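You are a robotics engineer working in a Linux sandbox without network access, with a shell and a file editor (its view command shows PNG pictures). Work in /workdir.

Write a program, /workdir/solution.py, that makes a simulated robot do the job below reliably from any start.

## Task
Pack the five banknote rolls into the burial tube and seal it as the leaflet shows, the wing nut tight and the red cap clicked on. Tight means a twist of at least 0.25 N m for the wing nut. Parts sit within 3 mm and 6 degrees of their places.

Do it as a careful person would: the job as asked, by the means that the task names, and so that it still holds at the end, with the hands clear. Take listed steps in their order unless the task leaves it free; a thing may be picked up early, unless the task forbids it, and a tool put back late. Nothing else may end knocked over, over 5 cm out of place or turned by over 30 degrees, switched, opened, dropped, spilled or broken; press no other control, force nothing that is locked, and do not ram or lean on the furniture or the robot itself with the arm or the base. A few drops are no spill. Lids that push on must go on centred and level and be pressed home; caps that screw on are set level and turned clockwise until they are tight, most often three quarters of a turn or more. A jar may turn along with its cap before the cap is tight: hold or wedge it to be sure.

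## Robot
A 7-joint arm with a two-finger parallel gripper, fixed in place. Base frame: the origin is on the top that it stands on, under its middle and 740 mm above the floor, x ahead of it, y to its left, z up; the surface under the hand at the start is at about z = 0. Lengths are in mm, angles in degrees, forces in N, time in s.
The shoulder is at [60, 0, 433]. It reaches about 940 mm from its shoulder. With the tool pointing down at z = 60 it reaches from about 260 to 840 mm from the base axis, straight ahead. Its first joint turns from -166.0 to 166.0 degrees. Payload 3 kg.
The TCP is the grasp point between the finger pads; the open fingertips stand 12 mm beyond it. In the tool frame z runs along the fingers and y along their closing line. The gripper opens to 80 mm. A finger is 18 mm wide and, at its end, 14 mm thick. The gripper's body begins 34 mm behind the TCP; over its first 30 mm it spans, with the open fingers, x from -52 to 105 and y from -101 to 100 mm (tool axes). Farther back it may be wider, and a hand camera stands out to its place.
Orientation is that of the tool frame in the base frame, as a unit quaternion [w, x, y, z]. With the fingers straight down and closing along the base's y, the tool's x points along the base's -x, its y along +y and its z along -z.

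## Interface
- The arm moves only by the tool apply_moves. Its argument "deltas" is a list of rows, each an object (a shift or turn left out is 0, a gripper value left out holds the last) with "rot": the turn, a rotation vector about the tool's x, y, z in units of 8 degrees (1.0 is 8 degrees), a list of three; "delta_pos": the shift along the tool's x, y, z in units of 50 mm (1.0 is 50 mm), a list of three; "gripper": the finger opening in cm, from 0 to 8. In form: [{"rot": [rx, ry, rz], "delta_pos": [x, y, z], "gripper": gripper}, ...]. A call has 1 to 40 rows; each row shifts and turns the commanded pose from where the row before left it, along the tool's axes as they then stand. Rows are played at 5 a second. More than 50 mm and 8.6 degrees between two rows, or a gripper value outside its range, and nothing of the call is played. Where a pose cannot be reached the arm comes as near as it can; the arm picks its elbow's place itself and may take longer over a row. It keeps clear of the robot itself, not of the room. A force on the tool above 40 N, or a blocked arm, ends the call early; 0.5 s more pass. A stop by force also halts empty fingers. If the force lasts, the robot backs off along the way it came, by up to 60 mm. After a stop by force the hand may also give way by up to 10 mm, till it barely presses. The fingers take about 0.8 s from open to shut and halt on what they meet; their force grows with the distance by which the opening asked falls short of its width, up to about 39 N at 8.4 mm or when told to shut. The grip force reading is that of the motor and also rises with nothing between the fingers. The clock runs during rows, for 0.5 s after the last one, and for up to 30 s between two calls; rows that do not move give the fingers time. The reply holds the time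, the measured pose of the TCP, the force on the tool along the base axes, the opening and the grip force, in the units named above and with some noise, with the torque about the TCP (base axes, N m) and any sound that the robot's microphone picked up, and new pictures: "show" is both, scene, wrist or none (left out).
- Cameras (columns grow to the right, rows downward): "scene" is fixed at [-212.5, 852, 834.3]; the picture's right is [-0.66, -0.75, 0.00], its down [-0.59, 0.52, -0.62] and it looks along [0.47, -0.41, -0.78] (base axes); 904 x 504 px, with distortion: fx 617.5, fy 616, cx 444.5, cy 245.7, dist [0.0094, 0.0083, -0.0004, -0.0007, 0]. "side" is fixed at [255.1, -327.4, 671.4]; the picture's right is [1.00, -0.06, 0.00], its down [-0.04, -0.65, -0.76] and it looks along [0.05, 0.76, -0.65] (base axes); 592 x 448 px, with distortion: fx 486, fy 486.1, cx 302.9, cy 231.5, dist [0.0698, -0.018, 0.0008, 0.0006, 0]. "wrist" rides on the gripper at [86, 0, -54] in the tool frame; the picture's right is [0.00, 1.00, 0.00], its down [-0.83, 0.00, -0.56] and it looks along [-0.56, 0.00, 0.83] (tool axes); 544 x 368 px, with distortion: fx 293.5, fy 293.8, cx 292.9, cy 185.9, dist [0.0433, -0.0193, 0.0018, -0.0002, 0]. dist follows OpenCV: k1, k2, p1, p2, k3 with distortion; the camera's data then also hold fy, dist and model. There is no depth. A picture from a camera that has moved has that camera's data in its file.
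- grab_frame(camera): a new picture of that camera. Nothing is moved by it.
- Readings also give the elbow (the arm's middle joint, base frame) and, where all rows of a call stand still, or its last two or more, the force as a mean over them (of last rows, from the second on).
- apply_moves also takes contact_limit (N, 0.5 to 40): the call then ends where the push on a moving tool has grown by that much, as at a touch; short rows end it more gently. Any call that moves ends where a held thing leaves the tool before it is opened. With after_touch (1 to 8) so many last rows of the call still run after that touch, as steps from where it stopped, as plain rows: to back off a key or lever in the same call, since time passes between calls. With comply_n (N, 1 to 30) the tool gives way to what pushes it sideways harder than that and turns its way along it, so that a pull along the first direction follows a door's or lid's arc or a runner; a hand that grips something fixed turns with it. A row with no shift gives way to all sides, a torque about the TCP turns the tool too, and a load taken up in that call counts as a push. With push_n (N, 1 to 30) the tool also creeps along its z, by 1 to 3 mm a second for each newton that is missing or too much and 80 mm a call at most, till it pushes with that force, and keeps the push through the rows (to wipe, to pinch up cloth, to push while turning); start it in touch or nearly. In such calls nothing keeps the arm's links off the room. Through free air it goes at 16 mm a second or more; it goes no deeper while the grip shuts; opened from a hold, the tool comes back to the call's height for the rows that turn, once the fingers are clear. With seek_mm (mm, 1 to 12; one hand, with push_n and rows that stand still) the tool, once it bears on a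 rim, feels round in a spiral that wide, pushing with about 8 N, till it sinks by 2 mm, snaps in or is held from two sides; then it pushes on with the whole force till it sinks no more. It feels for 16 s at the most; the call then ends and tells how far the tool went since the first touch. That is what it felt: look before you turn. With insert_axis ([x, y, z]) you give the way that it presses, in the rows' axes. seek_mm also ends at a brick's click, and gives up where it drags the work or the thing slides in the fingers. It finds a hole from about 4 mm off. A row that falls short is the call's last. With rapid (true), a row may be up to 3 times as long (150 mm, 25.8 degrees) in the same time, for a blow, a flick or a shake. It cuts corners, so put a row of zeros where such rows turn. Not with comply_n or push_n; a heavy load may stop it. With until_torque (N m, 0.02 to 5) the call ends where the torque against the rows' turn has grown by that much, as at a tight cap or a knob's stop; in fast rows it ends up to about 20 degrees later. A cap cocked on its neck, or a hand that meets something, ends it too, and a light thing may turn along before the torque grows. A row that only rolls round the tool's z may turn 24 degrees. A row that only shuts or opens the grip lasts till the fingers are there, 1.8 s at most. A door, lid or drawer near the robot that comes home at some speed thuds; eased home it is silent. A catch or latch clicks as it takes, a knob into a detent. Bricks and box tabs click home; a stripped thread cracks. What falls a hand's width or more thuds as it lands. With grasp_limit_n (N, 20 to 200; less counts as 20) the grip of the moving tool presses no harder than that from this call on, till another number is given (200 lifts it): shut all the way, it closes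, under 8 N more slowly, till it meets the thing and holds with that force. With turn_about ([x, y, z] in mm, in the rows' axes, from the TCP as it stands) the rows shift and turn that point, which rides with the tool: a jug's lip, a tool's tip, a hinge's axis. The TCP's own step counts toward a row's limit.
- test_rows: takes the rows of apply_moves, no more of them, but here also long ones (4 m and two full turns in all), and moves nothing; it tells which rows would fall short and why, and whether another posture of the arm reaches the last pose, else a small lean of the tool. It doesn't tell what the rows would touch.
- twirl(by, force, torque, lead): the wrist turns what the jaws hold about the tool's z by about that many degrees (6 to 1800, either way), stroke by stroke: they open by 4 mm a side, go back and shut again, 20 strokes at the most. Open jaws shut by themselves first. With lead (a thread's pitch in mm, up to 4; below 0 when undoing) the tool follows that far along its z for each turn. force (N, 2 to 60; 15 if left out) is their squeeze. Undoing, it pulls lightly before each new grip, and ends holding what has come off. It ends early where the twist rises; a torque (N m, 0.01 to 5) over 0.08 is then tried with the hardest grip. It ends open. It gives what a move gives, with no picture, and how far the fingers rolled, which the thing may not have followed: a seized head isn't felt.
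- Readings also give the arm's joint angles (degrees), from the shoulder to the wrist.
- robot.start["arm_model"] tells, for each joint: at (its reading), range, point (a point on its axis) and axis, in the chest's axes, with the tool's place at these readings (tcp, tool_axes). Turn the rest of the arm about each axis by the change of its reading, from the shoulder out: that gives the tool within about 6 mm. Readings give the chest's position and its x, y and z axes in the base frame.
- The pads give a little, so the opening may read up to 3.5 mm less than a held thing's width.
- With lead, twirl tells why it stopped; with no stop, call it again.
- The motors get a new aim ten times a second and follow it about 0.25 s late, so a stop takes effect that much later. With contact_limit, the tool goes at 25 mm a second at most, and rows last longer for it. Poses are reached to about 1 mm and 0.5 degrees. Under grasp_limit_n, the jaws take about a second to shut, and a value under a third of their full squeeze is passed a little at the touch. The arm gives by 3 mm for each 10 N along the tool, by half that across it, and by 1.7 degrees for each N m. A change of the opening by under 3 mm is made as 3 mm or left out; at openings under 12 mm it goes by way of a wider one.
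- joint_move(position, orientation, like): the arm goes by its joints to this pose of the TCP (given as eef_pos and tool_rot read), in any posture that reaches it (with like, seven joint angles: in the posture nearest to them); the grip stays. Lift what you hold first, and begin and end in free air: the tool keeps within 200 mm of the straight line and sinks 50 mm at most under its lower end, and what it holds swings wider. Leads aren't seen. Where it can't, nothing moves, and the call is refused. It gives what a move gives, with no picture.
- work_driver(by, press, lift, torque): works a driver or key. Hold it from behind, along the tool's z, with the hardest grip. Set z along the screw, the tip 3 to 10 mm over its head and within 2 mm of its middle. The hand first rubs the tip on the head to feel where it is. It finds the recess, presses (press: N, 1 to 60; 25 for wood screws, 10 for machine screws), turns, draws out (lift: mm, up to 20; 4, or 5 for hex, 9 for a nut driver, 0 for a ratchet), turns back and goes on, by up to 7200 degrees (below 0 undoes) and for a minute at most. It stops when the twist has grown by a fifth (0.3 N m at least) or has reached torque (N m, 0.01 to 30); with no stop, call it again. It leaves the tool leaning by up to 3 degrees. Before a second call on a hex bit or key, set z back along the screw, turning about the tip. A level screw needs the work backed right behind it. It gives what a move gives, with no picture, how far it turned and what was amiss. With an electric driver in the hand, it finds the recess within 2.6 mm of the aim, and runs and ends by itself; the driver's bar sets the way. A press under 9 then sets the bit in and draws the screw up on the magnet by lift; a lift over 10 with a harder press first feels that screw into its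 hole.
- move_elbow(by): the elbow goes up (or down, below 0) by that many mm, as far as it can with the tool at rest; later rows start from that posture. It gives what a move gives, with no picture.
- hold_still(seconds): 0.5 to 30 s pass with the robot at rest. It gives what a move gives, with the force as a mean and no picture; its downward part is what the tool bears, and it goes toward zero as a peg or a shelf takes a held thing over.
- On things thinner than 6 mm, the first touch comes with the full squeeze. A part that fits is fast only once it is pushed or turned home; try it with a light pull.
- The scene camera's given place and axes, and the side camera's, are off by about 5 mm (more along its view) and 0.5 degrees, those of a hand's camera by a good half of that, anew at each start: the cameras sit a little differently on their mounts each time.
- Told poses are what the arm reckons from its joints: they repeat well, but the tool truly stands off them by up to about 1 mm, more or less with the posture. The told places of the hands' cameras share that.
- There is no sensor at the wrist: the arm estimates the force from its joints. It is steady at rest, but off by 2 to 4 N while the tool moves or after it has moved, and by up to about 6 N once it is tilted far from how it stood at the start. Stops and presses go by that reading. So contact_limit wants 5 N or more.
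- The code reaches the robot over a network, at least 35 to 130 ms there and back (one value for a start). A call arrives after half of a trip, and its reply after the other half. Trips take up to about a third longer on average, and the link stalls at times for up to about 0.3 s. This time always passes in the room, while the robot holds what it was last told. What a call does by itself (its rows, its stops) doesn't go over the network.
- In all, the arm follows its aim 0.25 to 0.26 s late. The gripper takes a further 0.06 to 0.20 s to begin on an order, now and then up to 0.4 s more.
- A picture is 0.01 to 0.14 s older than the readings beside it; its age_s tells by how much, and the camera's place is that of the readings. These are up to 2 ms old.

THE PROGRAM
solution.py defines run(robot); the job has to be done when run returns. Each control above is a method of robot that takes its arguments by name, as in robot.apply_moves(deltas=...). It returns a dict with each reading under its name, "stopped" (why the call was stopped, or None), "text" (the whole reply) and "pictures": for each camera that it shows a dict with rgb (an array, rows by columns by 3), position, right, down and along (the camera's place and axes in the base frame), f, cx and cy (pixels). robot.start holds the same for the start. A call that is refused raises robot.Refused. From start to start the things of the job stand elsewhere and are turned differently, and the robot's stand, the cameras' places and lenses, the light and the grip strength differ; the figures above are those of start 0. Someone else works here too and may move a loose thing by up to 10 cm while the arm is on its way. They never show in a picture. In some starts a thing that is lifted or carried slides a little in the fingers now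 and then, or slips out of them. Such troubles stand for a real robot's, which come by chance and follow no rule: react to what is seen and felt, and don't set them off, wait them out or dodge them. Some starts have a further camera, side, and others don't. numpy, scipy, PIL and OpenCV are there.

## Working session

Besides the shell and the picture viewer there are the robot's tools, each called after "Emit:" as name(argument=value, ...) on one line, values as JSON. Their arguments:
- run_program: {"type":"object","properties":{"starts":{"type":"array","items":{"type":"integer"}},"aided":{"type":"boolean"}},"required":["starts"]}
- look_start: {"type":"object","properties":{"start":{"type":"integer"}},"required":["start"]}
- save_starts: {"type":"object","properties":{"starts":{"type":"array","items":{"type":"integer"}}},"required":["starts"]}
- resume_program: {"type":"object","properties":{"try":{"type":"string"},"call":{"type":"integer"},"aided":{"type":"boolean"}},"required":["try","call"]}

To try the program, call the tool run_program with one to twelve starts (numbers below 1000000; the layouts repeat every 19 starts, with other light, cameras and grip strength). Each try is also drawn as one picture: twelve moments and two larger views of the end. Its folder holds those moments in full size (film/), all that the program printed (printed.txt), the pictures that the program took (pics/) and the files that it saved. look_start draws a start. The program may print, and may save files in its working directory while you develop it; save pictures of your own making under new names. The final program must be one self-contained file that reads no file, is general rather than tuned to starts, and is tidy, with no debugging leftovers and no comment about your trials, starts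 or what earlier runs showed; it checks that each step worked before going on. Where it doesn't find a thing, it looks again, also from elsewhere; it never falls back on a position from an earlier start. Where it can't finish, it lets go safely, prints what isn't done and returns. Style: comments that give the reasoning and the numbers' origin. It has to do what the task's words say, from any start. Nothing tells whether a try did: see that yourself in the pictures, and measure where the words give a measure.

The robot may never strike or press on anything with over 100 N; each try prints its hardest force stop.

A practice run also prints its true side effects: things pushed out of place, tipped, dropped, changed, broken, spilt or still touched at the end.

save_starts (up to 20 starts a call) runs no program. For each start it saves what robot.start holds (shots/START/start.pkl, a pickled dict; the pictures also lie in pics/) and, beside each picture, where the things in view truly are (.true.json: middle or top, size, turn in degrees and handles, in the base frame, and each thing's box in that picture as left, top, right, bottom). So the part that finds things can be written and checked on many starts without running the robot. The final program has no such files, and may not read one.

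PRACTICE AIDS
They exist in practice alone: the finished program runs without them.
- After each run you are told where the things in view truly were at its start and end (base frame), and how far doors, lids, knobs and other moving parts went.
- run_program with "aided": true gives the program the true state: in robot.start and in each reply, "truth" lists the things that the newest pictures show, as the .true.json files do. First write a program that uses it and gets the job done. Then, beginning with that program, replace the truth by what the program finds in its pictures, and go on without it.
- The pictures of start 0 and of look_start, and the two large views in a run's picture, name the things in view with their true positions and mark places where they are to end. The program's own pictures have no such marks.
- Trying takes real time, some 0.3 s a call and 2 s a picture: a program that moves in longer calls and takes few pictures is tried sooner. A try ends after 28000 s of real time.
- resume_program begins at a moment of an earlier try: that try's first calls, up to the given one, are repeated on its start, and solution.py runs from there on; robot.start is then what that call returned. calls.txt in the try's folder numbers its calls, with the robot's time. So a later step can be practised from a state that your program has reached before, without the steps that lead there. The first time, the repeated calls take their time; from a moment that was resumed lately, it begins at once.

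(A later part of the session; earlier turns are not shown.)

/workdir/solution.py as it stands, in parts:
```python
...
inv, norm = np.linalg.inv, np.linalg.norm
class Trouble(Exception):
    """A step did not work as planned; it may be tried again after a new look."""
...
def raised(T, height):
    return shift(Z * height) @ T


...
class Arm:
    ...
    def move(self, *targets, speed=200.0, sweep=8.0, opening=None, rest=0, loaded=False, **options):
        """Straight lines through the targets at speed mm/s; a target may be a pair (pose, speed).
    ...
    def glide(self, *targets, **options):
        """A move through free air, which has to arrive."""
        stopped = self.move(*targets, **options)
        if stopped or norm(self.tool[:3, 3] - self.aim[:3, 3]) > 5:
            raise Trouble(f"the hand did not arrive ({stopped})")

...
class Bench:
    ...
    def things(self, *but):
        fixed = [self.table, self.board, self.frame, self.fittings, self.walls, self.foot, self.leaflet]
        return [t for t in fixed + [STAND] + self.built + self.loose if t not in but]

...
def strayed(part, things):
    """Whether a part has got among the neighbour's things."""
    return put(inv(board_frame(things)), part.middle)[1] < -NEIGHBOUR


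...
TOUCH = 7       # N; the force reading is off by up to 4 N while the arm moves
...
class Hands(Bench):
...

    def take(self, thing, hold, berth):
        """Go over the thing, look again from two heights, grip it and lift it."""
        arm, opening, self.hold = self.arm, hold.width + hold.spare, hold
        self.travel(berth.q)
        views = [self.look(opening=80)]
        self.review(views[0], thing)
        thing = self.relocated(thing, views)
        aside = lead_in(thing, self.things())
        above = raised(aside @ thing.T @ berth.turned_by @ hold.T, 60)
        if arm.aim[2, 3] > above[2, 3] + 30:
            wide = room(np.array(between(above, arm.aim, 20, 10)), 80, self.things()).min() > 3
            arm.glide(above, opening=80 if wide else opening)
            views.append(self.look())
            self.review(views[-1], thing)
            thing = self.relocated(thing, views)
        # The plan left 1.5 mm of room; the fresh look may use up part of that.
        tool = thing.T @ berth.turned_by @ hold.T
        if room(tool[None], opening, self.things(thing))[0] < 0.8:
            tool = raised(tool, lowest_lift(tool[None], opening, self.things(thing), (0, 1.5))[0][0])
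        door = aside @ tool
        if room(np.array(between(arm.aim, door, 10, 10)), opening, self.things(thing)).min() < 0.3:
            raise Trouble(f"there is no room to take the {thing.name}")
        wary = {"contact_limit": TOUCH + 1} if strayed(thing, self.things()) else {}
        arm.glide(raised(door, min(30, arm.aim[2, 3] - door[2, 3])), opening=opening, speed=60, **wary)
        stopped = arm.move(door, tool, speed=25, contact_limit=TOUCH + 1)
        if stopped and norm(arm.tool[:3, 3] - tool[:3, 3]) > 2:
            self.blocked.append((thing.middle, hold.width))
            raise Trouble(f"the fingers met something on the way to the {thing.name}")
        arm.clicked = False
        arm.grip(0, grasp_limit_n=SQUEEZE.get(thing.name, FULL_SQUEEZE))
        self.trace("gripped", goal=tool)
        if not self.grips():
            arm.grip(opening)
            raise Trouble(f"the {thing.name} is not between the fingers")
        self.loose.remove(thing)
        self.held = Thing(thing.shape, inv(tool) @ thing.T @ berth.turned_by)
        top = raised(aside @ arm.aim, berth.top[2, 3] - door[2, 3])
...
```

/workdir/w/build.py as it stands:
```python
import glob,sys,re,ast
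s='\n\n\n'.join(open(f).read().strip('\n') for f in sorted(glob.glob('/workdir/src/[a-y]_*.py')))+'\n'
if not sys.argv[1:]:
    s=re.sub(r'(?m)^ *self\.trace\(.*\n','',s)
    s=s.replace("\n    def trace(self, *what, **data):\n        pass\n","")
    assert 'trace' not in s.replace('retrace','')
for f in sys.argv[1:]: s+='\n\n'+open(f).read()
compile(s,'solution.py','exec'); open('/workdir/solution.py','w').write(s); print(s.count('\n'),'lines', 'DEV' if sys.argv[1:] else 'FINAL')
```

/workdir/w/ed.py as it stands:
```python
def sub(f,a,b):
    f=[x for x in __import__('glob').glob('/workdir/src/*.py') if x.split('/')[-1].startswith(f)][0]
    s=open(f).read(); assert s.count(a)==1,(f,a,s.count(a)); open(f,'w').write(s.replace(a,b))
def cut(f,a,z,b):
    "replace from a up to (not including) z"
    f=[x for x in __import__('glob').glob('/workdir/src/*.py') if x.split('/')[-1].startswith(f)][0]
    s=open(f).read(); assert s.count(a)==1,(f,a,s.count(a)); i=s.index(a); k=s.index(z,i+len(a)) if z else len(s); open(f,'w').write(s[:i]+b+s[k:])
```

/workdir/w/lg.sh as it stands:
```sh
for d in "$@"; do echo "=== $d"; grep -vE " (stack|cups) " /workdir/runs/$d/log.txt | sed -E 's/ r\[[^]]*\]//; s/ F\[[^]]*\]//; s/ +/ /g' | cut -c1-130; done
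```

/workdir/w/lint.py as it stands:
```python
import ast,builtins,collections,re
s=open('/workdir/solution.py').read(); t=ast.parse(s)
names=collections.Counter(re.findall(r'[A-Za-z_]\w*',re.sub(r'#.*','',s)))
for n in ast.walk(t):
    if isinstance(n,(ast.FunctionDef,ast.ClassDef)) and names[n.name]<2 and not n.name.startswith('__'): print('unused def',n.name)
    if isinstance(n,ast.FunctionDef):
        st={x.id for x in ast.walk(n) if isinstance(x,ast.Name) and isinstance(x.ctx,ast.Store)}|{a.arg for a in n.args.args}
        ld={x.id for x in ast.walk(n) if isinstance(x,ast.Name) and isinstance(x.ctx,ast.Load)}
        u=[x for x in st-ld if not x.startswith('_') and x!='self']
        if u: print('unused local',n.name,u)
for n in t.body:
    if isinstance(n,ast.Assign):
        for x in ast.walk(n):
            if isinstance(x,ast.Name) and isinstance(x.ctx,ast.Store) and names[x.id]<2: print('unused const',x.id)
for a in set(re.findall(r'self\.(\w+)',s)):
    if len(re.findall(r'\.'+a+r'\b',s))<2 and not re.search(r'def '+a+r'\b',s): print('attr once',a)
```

Emit:
run_program(starts=[239,240,248], aided=true)

```text
start 239: the program ran to its end; ended at 552 s after 208 calls; force stops 4, the hardest at 69 N; side effects: none; picture: runs/054_start239/film.png
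truly, at the start (base frame, mm): seal ring middle [388.0, 160.0, 17.0], turned -90.0 degrees; drying puck middle [218.0, 70.0, 15.0], turned -90.0 degrees; roll carrier middle [240.0, 170.0, 32.0], turned -90.0 degrees; orange banknote roll middle [405.0, 346.0, 41.0], turned -45.0 degrees; orange banknote roll middle [277.0, 340.0, 41.0], turned -144.0 degrees; orange banknote roll middle [323.0, 327.0, 41.0], turned -176.0 degrees; orange banknote roll middle [512.0, 259.0, 12.0], turned 90.0 degrees; orange banknote roll middle [244.0, 395.0, 12.0], turned 178.0 degrees; drain pipe middle [388.0, -160.0, 63.0], turned -90.0 degrees; tube lid middle [240.0, -175.0, 24.0], turned -90.0 degrees; sealing washer middle [207.0, -297.0, 13.0], turned -179.0 degrees; wing nut middle [370.0, -327.0, 19.0], turned 2.0 degrees; rod cap middle [186.0, -336.0, 16.0], turned 24.0 degrees; burial tube leaflet middle [583.0, 0.0, 133.0], turned -90.0 degrees; tube foot middle [348.0, 0.0, 101.0], turned -90.0 degrees; green parts board middle [318.0, 0.0, 8.0], turned -90.0 degrees
truly, at the end (base frame, mm): seal ring middle [347.0, 0.0, 21.0], turned -161.0 degrees; drying puck middle [348.0, 0.0, 39.0], turned -115.0 degrees; roll carrier middle [347.0, 0.0, 70.0], turned -90.0 degrees; orange banknote roll middle [405.0, 346.0, 41.0], turned -45.0 degrees; orange banknote roll middle [277.0, 340.0, 41.0], turned -144.0 degrees; orange banknote roll middle [304.0, -671.0, 12.0], turned -73.0 degrees; orange banknote roll middle [512.0, 259.0, 12.0], turned 90.0 degrees; orange banknote roll middle [319.0, -21.0, 83.0], turned -71.0 degrees; drain pipe middle [388.0, -160.0, 63.0], turned -90.0 degrees; tube lid middle [240.0, -175.0, 24.0], turned -90.0 degrees; sealing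 washer middle [207.0, -297.0, 13.0], turned -179.0 degrees; wing nut middle [370.0, -327.0, 19.0], turned 2.0 degrees; rod cap middle [186.0, -337.0, 15.0], turned -65.0 degrees; address label middle [363.0, -742.0, 75.0], turned -90.0 degrees; label feeder middle [389.0, -742.0, 38.0], turned -90.0 degrees; jewellery box middle [233.0, -707.0, 20.0], turned -90.0 degrees
SHOVE back v240 #101
RECOVERED
SHOVE far v240 #168
Trouble with the roll: the hand did not arrive (stopped in row 2: the force on the tool passed its limit at 69 N (the readings are from after the stop); the commanded pose is now the measured one).
Trouble with the roll: the hand did not arrive (stopped in row 2: the force on the tool passed its limit at 65 N (the readings are from after the stop); the commanded pose is now the measured one).
Trouble with the roll: the hand did not arrive (stopped in row 2: the force on the tool passed its limit at 68 N (the readings are from after the stop); the commanded pose is now the measured one).
Trouble with the roll: the hand did not arrive (stopped in row 2: the force on the tool passed its limit at 59 N (the readings are from after the stop); the commanded pose is now the measured one).
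GAVE UP [[405.0, 346.0, 41.0], [277.0, 340.0, 41.0], [304.0, -671.0, 12.0], [512.0, 259.0, 12.0], [319.0, -21.0, 83.0]]

start 240: the program ran to its end; ended at 883 s after 383 calls; force stops 1, the hardest at 45 N; side effects: none; picture: runs/054_start240/film.png
truly, at the start (base frame, mm): seal ring middle [388.0, 160.0, 17.0], turned -90.0 degrees; drying puck middle [218.0, 70.0, 15.0], turned -90.0 degrees; roll carrier middle [240.0, 170.0, 32.0], turned -90.0 degrees; orange banknote roll middle [208.0, 296.0, 41.0], turned 88.0 degrees; orange banknote roll middle [286.0, 394.0, 12.0], turned 0.0 degrees; orange banknote roll middle [342.0, 318.0, 41.0], turned -40.0 degrees; orange banknote roll middle [196.0, 344.0, 41.0], turned 3.0 degrees; orange banknote roll middle [440.0, 342.0, 41.0], turned -27.0 degrees; drain pipe middle [388.0, -160.0, 63.0], turned -90.0 degrees; tube lid middle [240.0, -175.0, 24.0], turned -90.0 degrees; sealing washer middle [413.0, -295.0, 13.0], turned -90.0 degrees; wing nut middle [393.0, -349.0, 19.0], turned -113.0 degrees; rod cap middle [480.0, -265.0, 7.0], turned 0.0 degrees; burial tube leaflet middle [582.0, 17.0, 133.0], turned -89.0 degrees; tube foot middle [348.0, 0.0, 101.0], turned -90.0 degrees; green parts board middle [318.0, 0.0, 8.0], turned -90.0 degrees
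truly, at the end (base frame, mm): seal ring middle [348.0, 0.0, 21.0], turned -141.0 degrees; drying puck middle [348.0, 1.0, 39.0], turned -80.0 degrees; roll carrier middle [349.0, 1.0, 70.0], turned -89.0 degrees; orange banknote roll middle [360.0, 35.0, 83.0], turned -38.0 degrees; orange banknote roll middle [320.0, 21.0, 83.0], turned 78.0 degrees; orange banknote roll middle [360.0, -32.0, 83.0], turned -84.0 degrees; orange banknote roll middle [321.0, -20.0, 83.0], turned 147.0 degrees; orange banknote roll middle [440.0, 342.0, 41.0], turned -27.0 degrees; drain pipe middle [388.0, -160.0, 63.0], turned -90.0 degrees; tube lid middle [240.0, -175.0, 24.0], turned -90.0 degrees; sealing washer middle [413.0, -295.0, 13.0], turned -90.0 degrees; wing nut middle [393.0, -349.0, 19.0], turned -113.0 degrees; rod cap middle [480.0, -265.0, 7.0], turned 0.0 degrees; tube foot middle [348.0, 1.0, 101.0], turned -90.0 degrees; burial tube leaflet middle [582.0, 17.0, 133.0], turned -89.0 degrees; green parts board middle [318.0, 0.0, 8.0], turned -90.0 degrees
Trouble with the puck: the puck is not where it was.
SHOVE back v144 #129
RECOVERED
SHOVE side v208 #201
RECOVERED
SHOVE side v228 #268
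RECOVERED
SHOVE far v191 #334
RECOVERED

start 248: the program ran to its end; ended at 933 s after 377 calls; force stops 0; side effects: none; picture: runs/054_start248/film.png
truly, at the start (base frame, mm): seal ring middle [352.0, -197.0, 17.0], turned -135.0 degrees; drying puck middle [168.0, -153.0, 15.0], turned 51.0 degrees; roll carrier middle [255.0, -85.0, 32.0], turned -135.0 degrees; orange banknote roll middle [493.0, -231.0, 12.0], turned -140.0 degrees; orange banknote roll middle [437.0, -91.0, 41.0], turned -135.0 degrees; orange banknote roll middle [568.0, -177.0, 12.0], turned -133.0 degrees; orange banknote roll middle [255.0, 81.0, 12.0], turned -131.0 degrees; orange banknote roll middle [420.0, -16.0, 41.0], turned 52.0 degrees; drain pipe middle [96.0, -444.0, 63.0], turned -43.0 degrees; tube lid middle [11.0, -329.0, 24.0], turned -135.0 degrees; sealing washer middle [69.0, -563.0, 13.0], turned 126.0 degrees; wing nut middle [-23.0, -498.0, 19.0], turned 91.0 degrees; rod cap middle [-58.0, -566.0, 8.0], turned 1.0 degrees; burial tube leaflet middle [377.0, -447.0, 133.0], turned -135.0 degrees; tube foot middle [211.0, -281.0, 101.0], turned -135.0 degrees; green parts board middle [189.0, -260.0, 8.0], turned -135.0 degrees
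truly, at the end (base frame, mm): seal ring middle [210.0, -282.0, 21.0], turned 142.0 degrees; drying puck middle [210.0, -280.0, 39.0], turned -10.0 degrees; roll carrier middle [210.0, -281.0, 70.0], turned -136.0 degrees; orange banknote roll middle [194.0, -312.0, 83.0], turned 92.0 degrees; orange banknote roll middle [242.0, -266.0, 83.0], turned 51.0 degrees; orange banknote roll middle [204.0, -247.0, 83.0], turned -77.0 degrees; orange banknote roll middle [255.0, 81.0, 12.0], turned -131.0 degrees; orange banknote roll middle [176.0, -275.0, 83.0], turned 98.0 degrees; drain pipe middle [96.0, -444.0, 63.0], turned -43.0 degrees; tube lid middle [11.0, -329.0, 24.0], turned -135.0 degrees; sealing washer middle [69.0, -563.0, 13.0], turned 126.0 degrees; wing nut middle [-23.0, -498.0, 19.0], turned 91.0 degrees; rod cap middle [-58.0, -566.0, 8.0], turned 1.0 degrees; tube foot middle [210.0, -281.0, 101.0], turned -135.0 degrees; green parts board middle [189.0, -260.0, 8.0], turned -135.0 degrees; burial tube leaflet middle [377.0, -447.0, 133.0], turned -135.0 degrees
Trouble with the ring: the hand did not arrive (stopped in row 4: the held thing left the tool; the commanded pose is now the measured one).
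SHOVE far v184 #122
Trouble with the roll: the hand did not arrive (stopped in row 3: the force on the tool changed by as much as was asked; the commanded pose now lies on the row's line, as far along as the tool got).
RECOVERED
SHOVE back v201 #193
RECOVERED
SHOVE back v137 #261
RECOVERED
SHOVE back v223 #326
RECOVERED
```

```bash
cd /workdir && python3 w/build.py; bash w/lg.sh 054_start239 | tail -32; bash w/lg.sh 054_start240 | grep -B8 -A8 "passed its limit"; bash w/lg.sh 054_start240 | grep -B8 -A8 "not where"
```

```text
2393 lines FINAL
#172 383s examined roll d[ 42.5 -151.5 -0. ] E[-0.2 -0.8 -0.1] t90/90 merit=0.35
#172 383s ends roll d[0. 0. 0.] E[-0.2 -0.8 -0.1] t90/90 clear=16.74136734008789
#172 383s plan roll p[ 294.9 -647.2 147.2] w20.0 g0.1 take=13.92 leave=39.94 lean=77 w=24.0
#174 405s relocated roll d[-0.7 0.2 0. ] E[-0.9 -0.6 -0.1] t90/90 merit=0.48 sights=1.0
 #175 STOP apply_moves: stopped in row 2: the force on the tool passed its limit at 69 N (the readings are from after the stop); t
Trouble with the roll: the hand did not arrive (stopped in row 2: the force on the tool passed its limit at 69 N (the readings are
#180 412s examined roll d[ 0.7 -0.2 0. ] E[-0.2 -0.8 -0. ] t90/90 merit=0.4
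#180 412s ends roll d[0. 0. 0.] E[-0.2 -0.8 -0. ] t90/90 clear=8.526905059814453
#182 425s examined roll d[-1. -0.7 -0. ] E[-1.9 -1.3 -0.1] t90/90 merit=0.4
#182 425s ends roll d[0. 0. 0.] E[-1.9 -1.3 -0.1] t90/90 clear=17.22600746154785
#182 425s plan roll p[ 295.9 -641.4 147. ] w79.6 g0.1 take=13.92 leave=39.99 lean=77 w=24.0
#184 452s relocated roll d[1.2 1. 0. ] E[-0.7 -0.3 -0.1] t90/90 merit=0.46 sights=1.0
 #185 STOP apply_moves: stopped in row 2: the force on the tool passed its limit at 65 N (the readings are from after the stop); t
Trouble with the roll: the hand did not arrive (stopped in row 2: the force on the tool passed its limit at 65 N (the readings are
#190 459s examined roll d[ 0.2 -0.3 0. ] E[-0.5 -0.6 -0. ] t90/90 merit=0.4
#190 459s ends roll d[0. 0. 0.] E[-0.5 -0.6 -0. ] t90/90 clear=8.93919849395752
#192 471s examined roll d[-1.3 -0.8 0. ] E[-1.9 -1.1 -0. ] t90/90 merit=0.4
#192 471s ends roll d[0. 0. 0.] E[-1.9 -1.1 -0. ] t90/90 clear=17.687742233276367
#192 471s plan roll p[ 295.5 -641.5 147.8] w79.6 g0.0 take=13.91 leave=40.17 lean=77 w=24.0
#194 498s relocated roll d[1.3 0.6 0. ] E[-0.7 -0.5 -0. ] t90/90 merit=0.46 sights=1.0
 #195 STOP apply_moves: stopped in row 2: the force on the tool passed its limit at 68 N (the readings are from after the stop); t
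Trouble with the roll: the hand did not arrive (stopped in row 2: the force on the tool passed its limit at 68 N (the readings are
#200 507s examined roll d[-1.3 -0.6 -0. ] E[-2. -1.1 -0.1] t90/90 merit=0.41
#200 507s ends roll d[0. 0. 0.] E[-2. -1.1 -0.1] t90/90 clear=8.016286849975586
#202 519s examined roll d[-1.4 -0.7 -0. ] E[-2.1 -1.2 -0.1] t90/90 merit=0.41
#202 519s ends roll d[0. 0. 0.] E[-2.1 -1.2 -0.1] t90/90 clear=18.140430450439453
#202 519s plan roll p[ 293.4 -641.7 147. ] w79.6 g0.0 take=13.96 leave=39.96 lean=77 w=24.0
#204 546s relocated roll d[1.5 0.7 0. ] E[-0.6 -0.4 -0.1] t90/90 merit=0.46 sights=1.0
 #205 STOP apply_moves: stopped in row 2: the force on the tool passed its limit at 59 N (the readings are from after the stop); t
Trouble with the roll: the hand did not arrive (stopped in row 2: the force on the tool passed its limit at 59 N (the readings are
== gave up at call 207
GAVE UP [[405.0, 346.0, 41.0], [277.0, 340.0, 41.0], [304.0, -671.0, 12.0], [512.0, 259.0, 12.0], [319.0, -21.0, 83.0]]
#226 488s plan roll p[293.4 212.3 148.4] w73.5 g0.0 take=34.89 leave=74.59 lean=64 w=24.0
#228 506s relocated roll d[-0. 0.5 0. ] E[ 0.3 1.1 -0. ] t90/90 merit=0.51 sights=1.0
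#230 508s relocated roll d[-0.2 0. 0. ] E[ 0. 1.1 -0. ] t90/90 merit=0.51 sights=1.0
#233 513s gripped p[236.4 234.5 27.6] w22.9 g24.4 off[-0.4 -0.1 -0. ] 
#237 522s in hand roll d[ 0.1 -0.1 0.1] E[ 0.2 -0.2 -0.4] t0/0 merit=0.51
#239 525s in hand roll d[-1.2 -1.1 -0. ] E[-1.2 -1.2 0.5] t3/0 merit=0.49
 #241 STOP apply_moves: stopped in row 5: the force on the tool changed by as much as was asked; the commanded pose now lies on th
#241 528s lowered p[318.8 -27.2 122.1] w22.9 g24.6 off[ 0. -0.5 17.3] lift=8.94
 #242 STOP apply_moves: stopped in row 2: the force on the tool passed its limit at 45 N (the readings are from after the stop); t
#242 533s felt p[319. -29.2 104.7] w22.9 g24.6 off[ 0.2 -2.5 -0.1] text=stopped in row 2: the force on the tool passed its limit a
#243 535s lowered p[319.1 -29. 114.2] w22.9 g24.3 off[0.1 0.2 9.4] lift=8.94
#248 541s placed roll d[ 0.3 -0.5 0.4] E[-1.2 -0. -0. ] t1/0 merit=0.45 sights=0.89 free=0.44 dz=2.56 tilt=1.67
== roll at call 248
RECOVERED
#251 552s relocated roll d[0.4 0.4 0. ] E[-0. 1. -0.4] t0/0 merit=0.53 sights=1.0
#253 554s relocated roll d[-0. -0.1 0. ] E[-0. 0.9 -0.4] t0/0 merit=0.51 sights=1.0
#256 558s gripped p[213.6 295. 62.6] w22.9 g24.7 off[0.2 0.1 0.5] 
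#260 566s in hand roll d[-0.2 -0.7 -1.3] E[-0.1 0.8 -1.1] t88/90 merit=0.45
#27 66s in hand ring d[-0.6 0.1 2.2] E[0.6 0.8 1.4] t1/1 merit=0.42
#29 68s in hand ring d[ 0. 0. -0.2] E[0.4 1.1 1. ] t0/1 merit=0.46
#31 77s lowered p[323.2 50.5 48.1] w5.0 g29.2 off[-0.8 0.5 18.9] lift=20.31
#34 81s placed ring d[ 1. -0.5 -0. ] E[0.3 0. 0.1] t0/0 merit=0.54 sights=0.81 free=0.55 dz=-0.07 tilt=1.74
== ring at call 34
#34 81s plan puck p[322.8 51. 238.8] w80.0 g0.0 take=41.05 leave=34.79 lean=38 w=54.0
#37 86s relocated puck d[0.1 0.6 0. ] E[0.3 1. 0. ] t0/0 merit=0.55 sights=1.0
#39 88s relocated puck d[ 0. -0. 0.] E[-14.6 57. 0. ] t0/0 merit=0.0 sights=1.0
Trouble with the puck: the puck is not where it was.
#44 97s examined puck d[ 14.9 -56.5 0. ] E[0.2 0.5 0. ] t0/0 merit=0.5
#47 103s examined puck d[ 14.8 -56.8 -0. ] E[0.2 0.2 0. ] t0/0 merit=0.55
#47 103s restage p[261.1 -86.1 159. ] w80.0 g0.0 place=[ 269. -309.7 7.9] take=97.66 leave=32.49 lean=-10 w=54.0
#53 133s relocated puck d[-0.3 0.4 0. ] E[-0.1 0.6 0. ] t0/0 merit=0.55 sights=1.0
#55 135s relocated puck d[0.1 0.1 0. ] E[-0. 0.7 0. ] t0/0 merit=0.52 sights=1.0
#58 140s gripped p[231.9 15.1 23.6] w53.1 g29.1 off[-0. -0.3 0.2] 
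 #59+ REFUSED joint_move it found no way there; nothing moved [ 108.4 34.1 -125.1 162.6 -145. -28. -19. ] [297.5 -61. 277. ]
#65 154s in hand puck d[-0.6 0.6 -0.3] E[0.6 0.7 0.4] t0/0 merit=0.43
```

View /workdir/runs/054_start239/film.png

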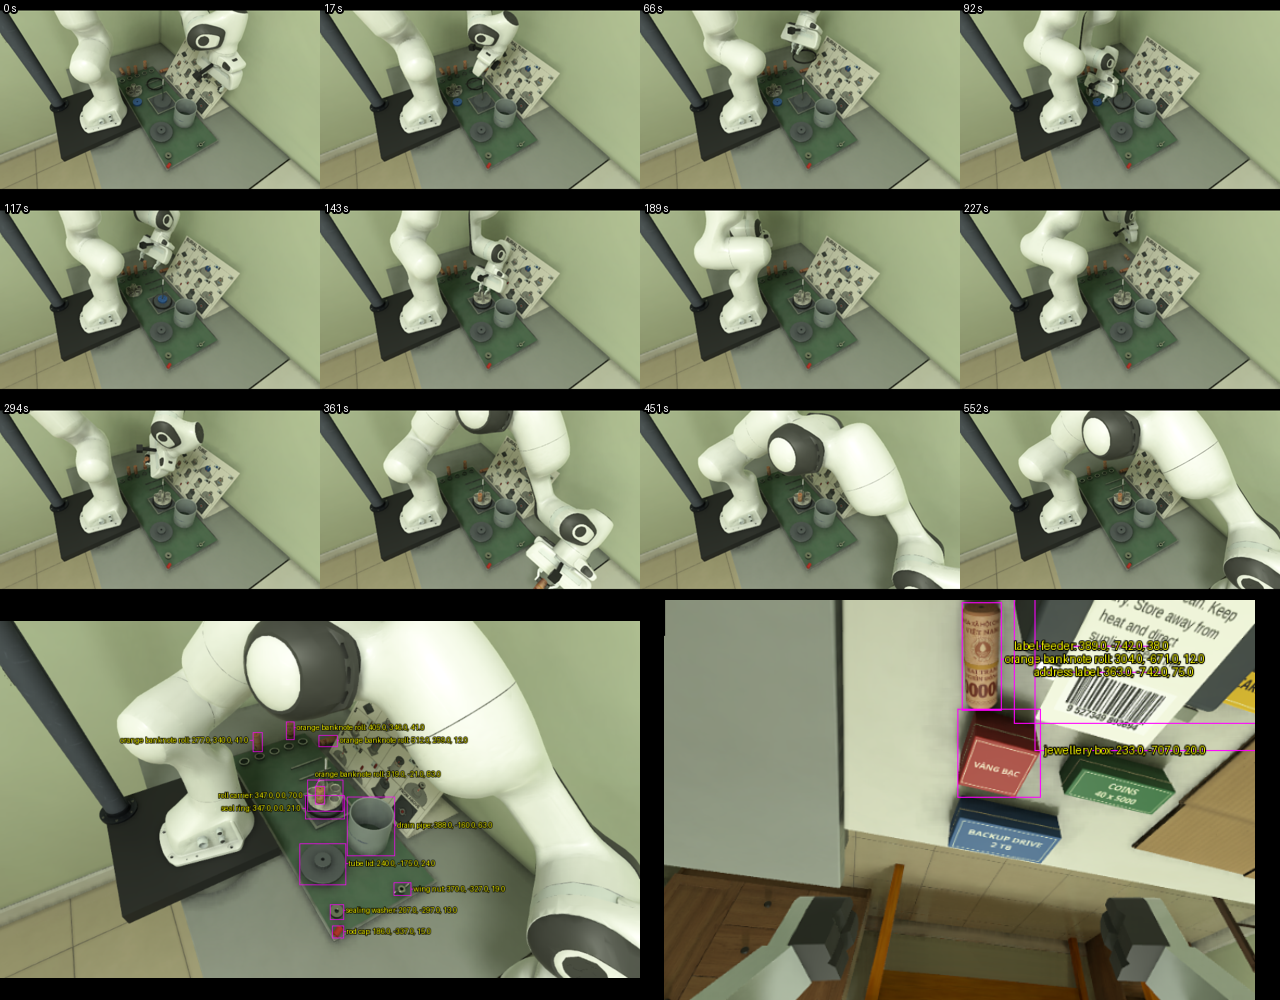

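```bash
cd /workdir/w && cat > e25.py <<'EOF'
from ed import *
sub('h_','''    def take(self, thing, hold, berth):''','''    def approach(self, thing, *targets, **options):
        """A move toward a part, by touch where unknown things may stand. Note it if the hand is held up."""
        if strayed(thing, self.things()):
            options["contact_limit"] = TOUCH + 1
        stopped = self.arm.move(*targets, **options)
        if norm(self.arm.tool[:3, 3] - targets[-1][:3, 3]) > (2 if stopped else 5):
            self.blocked.append((thing.middle, self.hold.width))
            raise Trouble(f"the hand met something on the way to the {thing.name}")

    def take(self, thing, hold, berth):''')
sub('h_','''            arm.glide(above, opening=80 if wide else opening)
''','''            self.approach(thing, above, opening=80 if wide and not strayed(thing, self.things()) else opening)
''')
cut('h_','''        wary = {''','''        arm.clicked = False''','''        self.approach(thing, raised(door, min(30, arm.aim[2, 3] - door[2, 3])), opening=opening, speed=60)
        self.approach(thing, door, tool, speed=25, contact_limit=TOUCH + 1)
''')
EOF
python3 e25.py && cd .. && python3 w/build.py && python3 w/lint.py; awk 'length>120' solution.py | head; sed -n '/def approach/,/def grips/p' solution.py; python3 w/build.py w/dev.py w/wall.py
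```

```text
2398 lines FINAL
unused local limbs ['eye', 'pitch']
    def approach(self, thing, *targets, **options):
        """A move toward a part, by touch where unknown things may stand. Note it if the hand is held up."""
        if strayed(thing, self.things()):
            options["contact_limit"] = TOUCH + 1
        stopped = self.arm.move(*targets, **options)
        if norm(self.arm.tool[:3, 3] - targets[-1][:3, 3]) > (2 if stopped else 5):
            self.blocked.append((thing.middle, self.hold.width))
            raise Trouble(f"the hand met something on the way to the {thing.name}")

    def take(self, thing, hold, berth):
        """Go over the thing, look again from two heights, grip it and lift it."""
        arm, opening, self.hold = self.arm, hold.width + hold.spare, hold
        self.travel(berth.q)
        views = [self.look(opening=80)]
        self.review(views[0], thing)
        thing = self.relocated(thing, views)
        aside = lead_in(thing, self.things())
        above = raised(aside @ thing.T @ berth.turned_by @ hold.T, 60)
        if arm.aim[2, 3] > above[2, 3] + 30:
            wide = room(np.array(between(above, arm.aim, 20, 10)), 80, self.things()).min() > 3
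            self.approach(thing, above, opening=80 if wide and not strayed(thing, self.things()) else opening)
            views.append(self.look())
            self.review(views[-1], thing)
            thing = self.relocated(thing, views)
        # The plan left 1.5 mm of room; the fresh look may use up part of that.
        tool = thing.T @ berth.turned_by @ hold.T
        if room(tool[None], opening, self.things(thing))[0] < 0.8:
            tool = raised(tool, lowest_lift(tool[None], opening, self.things(thing), (0, 1.5))[0][0])
        door = aside @ tool
        if room(np.array(between(arm.aim, door, 10, 10)), opening, self.things(thing)).min() < 0.3:
            raise Trouble(f"there is no room to take the {thing.name}")
        self.approach(thing, raised(door, min(30, arm.aim[2, 3] - door[2, 3])), opening=opening, speed=60)
        self.approach(thing, door, tool, speed=25, contact_limit=TOUCH + 1)
        arm.clicked = False
        arm.grip(0, grasp_limit_n=SQUEEZE.get(thing.name, FULL_SQUEEZE))
        if not self.grips():
            arm.grip(opening)
            raise Trouble(f"the {thing.name} is not between the fingers")
        self.loose.remove(thing)
        self.held = Thing(thing.shape, inv(tool) @ thing.T @ berth.turned_by)
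        top = raised(aside @ arm.aim, berth.top[2, 3] - door[2, 3])
        arm.glide((raised(arm.aim, 12), 40), top, speed=120, loaded=True)

    def grips(self):
2529 lines DEV
```

Emit:
run_program(starts=[239,248], aided=true)

```text
start 239: the program ran to its end; ended at 891 s after 378 calls; force stops 1, the hardest at 40 N; side effects: none; picture: runs/055_start239/film.png
truly, at the start (base frame, mm): seal ring middle [388.0, 160.0, 17.0], turned -90.0 degrees; drying puck middle [218.0, 70.0, 15.0], turned -90.0 degrees; roll carrier middle [240.0, 170.0, 32.0], turned -90.0 degrees; orange banknote roll middle [405.0, 346.0, 41.0], turned -45.0 degrees; orange banknote roll middle [277.0, 340.0, 41.0], turned -144.0 degrees; orange banknote roll middle [323.0, 327.0, 41.0], turned -176.0 degrees; orange banknote roll middle [512.0, 259.0, 12.0], turned 90.0 degrees; orange banknote roll middle [244.0, 395.0, 12.0], turned 178.0 degrees; drain pipe middle [388.0, -160.0, 63.0], turned -90.0 degrees; tube lid middle [240.0, -175.0, 24.0], turned -90.0 degrees; sealing washer middle [207.0, -297.0, 13.0], turned -179.0 degrees; wing nut middle [370.0, -327.0, 19.0], turned 2.0 degrees; rod cap middle [186.0, -336.0, 16.0], turned 24.0 degrees; burial tube leaflet middle [583.0, 0.0, 133.0], turned -90.0 degrees; tube foot middle [348.0, 0.0, 101.0], turned -90.0 degrees; green parts board middle [318.0, 0.0, 8.0], turned -90.0 degrees
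truly, at the end (base frame, mm): seal ring middle [347.0, 0.0, 21.0], turned -141.0 degrees; drying puck middle [348.0, 0.0, 39.0], turned -90.0 degrees; roll carrier middle [347.0, 1.0, 70.0], turned -89.0 degrees; orange banknote roll middle [405.0, 346.0, 41.0], turned -45.0 degrees; orange banknote roll middle [359.0, -32.0, 83.0], turned -45.0 degrees; orange banknote roll middle [319.0, -21.0, 83.0], turned 49.0 degrees; orange banknote roll middle [357.0, 35.0, 83.0], turned 76.0 degrees; orange banknote roll middle [318.0, 21.0, 83.0], turned -64.0 degrees; drain pipe middle [388.0, -160.0, 63.0], turned -90.0 degrees; tube lid middle [240.0, -175.0, 24.0], turned -90.0 degrees; sealing washer middle [207.0, -297.0, 13.0], turned -179.0 degrees; wing nut middle [370.0, -327.0, 19.0], turned 2.0 degrees; rod cap middle [186.0, -337.0, 15.0], turned -65.0 degrees; burial tube leaflet middle [583.0, 0.0, 133.0], turned -90.0 degrees; tube foot middle [347.0, 0.0, 101.0], turned -90.0 degrees; green parts board middle [318.0, 0.0, 8.0], turned -90.0 degrees
SHOVE back v240 #101
RECOVERED
SHOVE far v240 #169
Trouble with the roll: the hand met something on the way to the roll.
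Trouble with the roll: the hand met something on the way to the roll.
RECOVERED
SHOVE side v182 #260
RECOVERED
SHOVE side v142 #327
RECOVERED

start 248: the program ran to its end; ended at 1038 s after 399 calls; force stops 0; side effects: none; picture: runs/055_start248/film.png
truly, at the start (base frame, mm): seal ring middle [352.0, -197.0, 17.0], turned -135.0 degrees; drying puck middle [168.0, -153.0, 15.0], turned 51.0 degrees; roll carrier middle [255.0, -85.0, 32.0], turned -135.0 degrees; orange banknote roll middle [493.0, -231.0, 12.0], turned -140.0 degrees; orange banknote roll middle [437.0, -91.0, 41.0], turned -135.0 degrees; orange banknote roll middle [568.0, -177.0, 12.0], turned -133.0 degrees; orange banknote roll middle [255.0, 81.0, 12.0], turned -131.0 degrees; orange banknote roll middle [420.0, -16.0, 41.0], turned 52.0 degrees; drain pipe middle [96.0, -444.0, 63.0], turned -43.0 degrees; tube lid middle [11.0, -329.0, 24.0], turned -135.0 degrees; sealing washer middle [69.0, -563.0, 13.0], turned 126.0 degrees; wing nut middle [-23.0, -498.0, 19.0], turned 91.0 degrees; rod cap middle [-58.0, -566.0, 8.0], turned 1.0 degrees; burial tube leaflet middle [377.0, -447.0, 133.0], turned -135.0 degrees; tube foot middle [211.0, -281.0, 101.0], turned -135.0 degrees; green parts board middle [189.0, -260.0, 8.0], turned -135.0 degrees
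truly, at the end (base frame, mm): seal ring middle [210.0, -282.0, 21.0], turned 141.0 degrees; drying puck middle [210.0, -281.0, 39.0], turned -10.0 degrees; roll carrier middle [209.0, -281.0, 70.0], turned -136.0 degrees; orange banknote roll middle [193.0, -312.0, 83.0], turned 105.0 degrees; orange banknote roll middle [240.0, -266.0, 83.0], turned -48.0 degrees; orange banknote roll middle [204.0, -247.0, 83.0], turned -155.0 degrees; orange banknote roll middle [255.0, 81.0, 12.0], turned -131.0 degrees; orange banknote roll middle [175.0, -276.0, 83.0], turned 52.0 degrees; drain pipe middle [96.0, -444.0, 63.0], turned -43.0 degrees; tube lid middle [11.0, -329.0, 24.0], turned -135.0 degrees; sealing washer middle [69.0, -563.0, 13.0], turned 126.0 degrees; wing nut middle [-23.0, -498.0, 19.0], turned 91.0 degrees; rod cap middle [-58.0, -566.0, 8.0], turned 1.0 degrees; tube foot middle [210.0, -281.0, 101.0], turned -135.0 degrees; green parts board middle [189.0, -260.0, 8.0], turned -135.0 degrees; burial tube leaflet middle [377.0, -447.0, 133.0], turned -135.0 degrees
SHOVE far v184 #111
Trouble with the roll: the hand met something on the way to the roll.
Trouble with the roll: the hand met something on the way to the roll.
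RECOVERED
SHOVE back v201 #193
RECOVERED
SHOVE back v137 #261
RECOVERED
SHOVE back v223 #331
   #346 SOUND ['heard: thud']
Trouble with the roll: the arm was stopped on its way (the held thing left the tool; the commanded pose is now the measured one).
RECOVERED
```

```bash
cd /workdir && python3 w/build.py; bash w/lg.sh 055_start239 | grep -B8 -A8 "passed its limit"; echo; grep -h -A1 "passed its limit" runs/055_start239/log.txt runs/054_start240/log.txt | cut -c1-400; echo; grep -H " felt " runs/0[3-5]*/log.txt | sed -E 's/ p\[[^]]*\]//' | cut -c6-200 | tail -60
```

```text
2398 lines FINAL
Trouble with the roll: the hand met something on the way to the roll.
#185 412s examined roll d[ 0.4 -0.3 0. ] E[-0.3 -0.3 -0. ] t90/90 merit=0.42
#185 412s ends roll d[0. 0. 0.] E[-0.3 -0.3 -0. ] t90/90 clear=9.20124626159668
#187 419s examined roll d[ 0.5 -0.5 0. ] E[-0.2 -0.5 -0. ] t90/90 merit=0.4
#187 419s ends roll d[0. 0. 0.] E[-0.2 -0.5 -0. ] t90/90 clear=20.215415954589844
#187 419s restage p[ 275.9 -578.5 147.2] w36.6 g0.1 place=[248.1 209.7 8.1] take=15.95 leave=35.63 lean=77 w=24.0
#189 440s relocated roll d[-0.1 0.5 0. ] E[-0.3 -0. -0. ] t90/90 merit=0.5 sights=1.0
#191 444s relocated roll d[-0.2 -0. 0. ] E[-0.5 -0.1 -0. ] t90/90 merit=0.56 sights=1.0
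 #193 STOP apply_moves: stopped in row 2: the force on the tool passed its limit at 40 N (the readings are from after the stop); t
Trouble with the roll: the hand met something on the way to the roll.
#198 454s examined roll d[ 0.2 -0.1 0. ] E[-0.4 -0.1 -0. ] t90/90 merit=0.41
#198 454s ends roll d[0. 0. 0.] E[-0.4 -0.1 -0. ] t90/90 clear=9.470609664916992
#200 461s examined roll d[ 0.2 -0.4 -0. ] E[-0.3 -0.4 -0.1] t90/90 merit=0.4
#200 461s ends roll d[0. 0. 0.] E[-0.3 -0.4 -0.1] t90/90 clear=20.464698791503906
#200 461s restage p[ 276.6 -578.2 147. ] w37.0 g0.1 place=[248.1 177.2 20. ] take=1.38 leave=29.79 lean=180 w=65.1
#202 478s relocated roll d[ 0.4 -0.5 0. ] E[ 0. -0.9 -0.1] t90/90 merit=0.34 sights=1.0
#204 483s relocated roll d[0.2 0.1 0. ] E[ 0.2 -0.8 -0.1] t90/90 merit=0.38 sights=1.0

   #193 STOP apply_moves: stopped in row 2: the force on the tool passed its limit at 40 N (the readings are from after the stop); the commanded pose is now the measured one
Trouble with the roll: the hand met something on the way to the roll.
--
   #242 STOP apply_moves: stopped in row 2: the force on the tool passed its limit at 45 N (the readings are from after the stop); the commanded pose is now the measured one
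#242 533s felt p[319.  -29.2 104.7] w22.9 g24.6 F[-0.8 -3.5  0.9] off[ 0.2 -2.5 -0.1] text=stopped in row 2: the force on the tool passed its limit at 45 N (the readings are from after the stop); the commanded pose is now the measured one
#243 535s lowered p[319.1 -29.  114.2] w22.9 g24.3 F[-1.4 -2.8  0.8] off[0.1 0.2 9.4] lift=8.94

034_start202/log.txt:#146 329s felt w22.8 g23.7 F[1.6 0.4 7.9] off[-2.4  0.   2.5] 
034_start207/log.txt:#87 211s felt w15.2 g26.0 F[-1.2 -1.8  0.2] off[-0.2 -0.1 28. ] 
034_start207/log.txt:#181 429s felt w23.0 g25.9 F[ 1.5 -3.5  2.2] off[ 2.1 -1.7  0.7] text=stopped in row 2: it sank and bears again, or is held from two sides; the commanded pose is now the meas
034_start209/log.txt:#491 972s felt w23.2 g23.1 F[3.4 3.  2.3] off[1.2 1.4 0.2] text=stopped in row 2: it sank and bears again, or is held from two sides; the commanded pose is now the measured o
034_start210/log.txt:#224 479s felt w22.3 g23.8 F[-1.4  0.9  1.6] off[3.6 0.8 0.6] text=stopped in row 2: it sank and bears again, or is held from two sides; the commanded pose is now the measure
038_start202/log.txt:#469 987s felt w28.9 g40.5 F[1.9 3.9 1. ] off[-1.4 -1.7  5.3] text=stopped in row 2: it sank and bears again, or is held from two sides; the commanded pose is now the measure
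042_start213/log.txt:#107 258s felt w22.9 g22.2 F[ 1.1 -0.2  0.6] off[-0.9 -2.  -0.3] text=stopped in row 2: it sank and bears again, or is held from two sides; the commanded pose is now the meas
042_start214/log.txt:#348 913s felt w23.0 g21.7 F[-2.7 -0.9  4.7] off[-0.1 -7.2  6.1] 
042_start219/log.txt:#107 221s felt w23.0 g23.7 F[-0.5  0.5  1.6] off[ 1.2 -0.6  0.6] text=stopped in row 2: it sank and bears again, or is held from two sides; the commanded pose is now the meas
042_start219/log.txt:#199 406s felt w23.0 g24.8 F[-1.9  3.7  5.8] off[-0.2 -2.2 -0.6] 
042_start219/log.txt:#396 814s felt w29.1 g31.7 F[ 1.7  2.1 -1.3] off[-1.3 -0.8  3.8] text=stopped in row 2: it sank and bears again, or is held from two sides; the commanded pose is now the meas
042_start219/log.txt:#455 995s felt w48.6 g32.0 F[-2.   0.1  0. ] off[-1.9 -0.   0.5] text=stopped in row 2: it sank and bears again, or is held from two sides; the commanded pose is now the meas
053_start165/log.txt:#69 154s felt w14.4 g38.7 F[ 1.7 -3.6  1. ] off[ 0.8  0.4 66.3] 
053_start165/log.txt:#267 530s felt w28.9 g39.1 F[-0.8  0.   0.3] off[ 1.7 -1.  -2.8] text=stopped in row 2: it sank and bears again, or is held from two sides; the commanded pose is now the meas
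053_start170/log.txt:#273 550s felt w28.6 g42.6 F[-2.6 -0.2  1.3] off[-0.2 -0.9 -0.7] text=stopped in row 2: it sank and bears again, or is held from two sides; the commanded pose is now the meas
053_start170/log.txt:#405 845s felt w13.9 g24.3 F[-1.3 -0.9  2.1] off[-3.1  0.1  1.5] text=stopped in row 2: it sank and bears again, or is held from two sides; the commanded pose is now the meas
053_start244/log.txt:#147 348s felt w23.0 g23.0 F[ 0.5 -0.9  0.9] off[ 1.6 -0.5 -0.4] text=stopped in row 2: it sank and bears again, or is held from two sides; the commanded pose is now the meas
054_start239/log.txt:#140 322s felt w23.0 g23.1 F[4.3 1.  7.1] off[-1.5 -1.5  0.6] 
054_start240/log.txt:#242 533s felt w22.9 g24.6 F[-0.8 -3.5  0.9] off[ 0.2 -2.5 -0.1] text=stopped in row 2: the force on the tool passed its limit at 45 N (the readings are from after the stop);
```

```bash
cd /workdir && python3 w/build.py && python3 w/lint.py; cp -r src w/src_056; cp solution.py w/final_056.py; grep -nE "trace|pickle|open\(|truth|imwrite" solution.py; md5sum solution.py
```

```text
2398 lines FINAL
unused local limbs ['pitch', 'eye']
526:    with spare degrees left to each joint. The path begins at its tightest pose; rows retrace it
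4aa388b7babc4ab9f1e8a631e94877e6  solution.py
```

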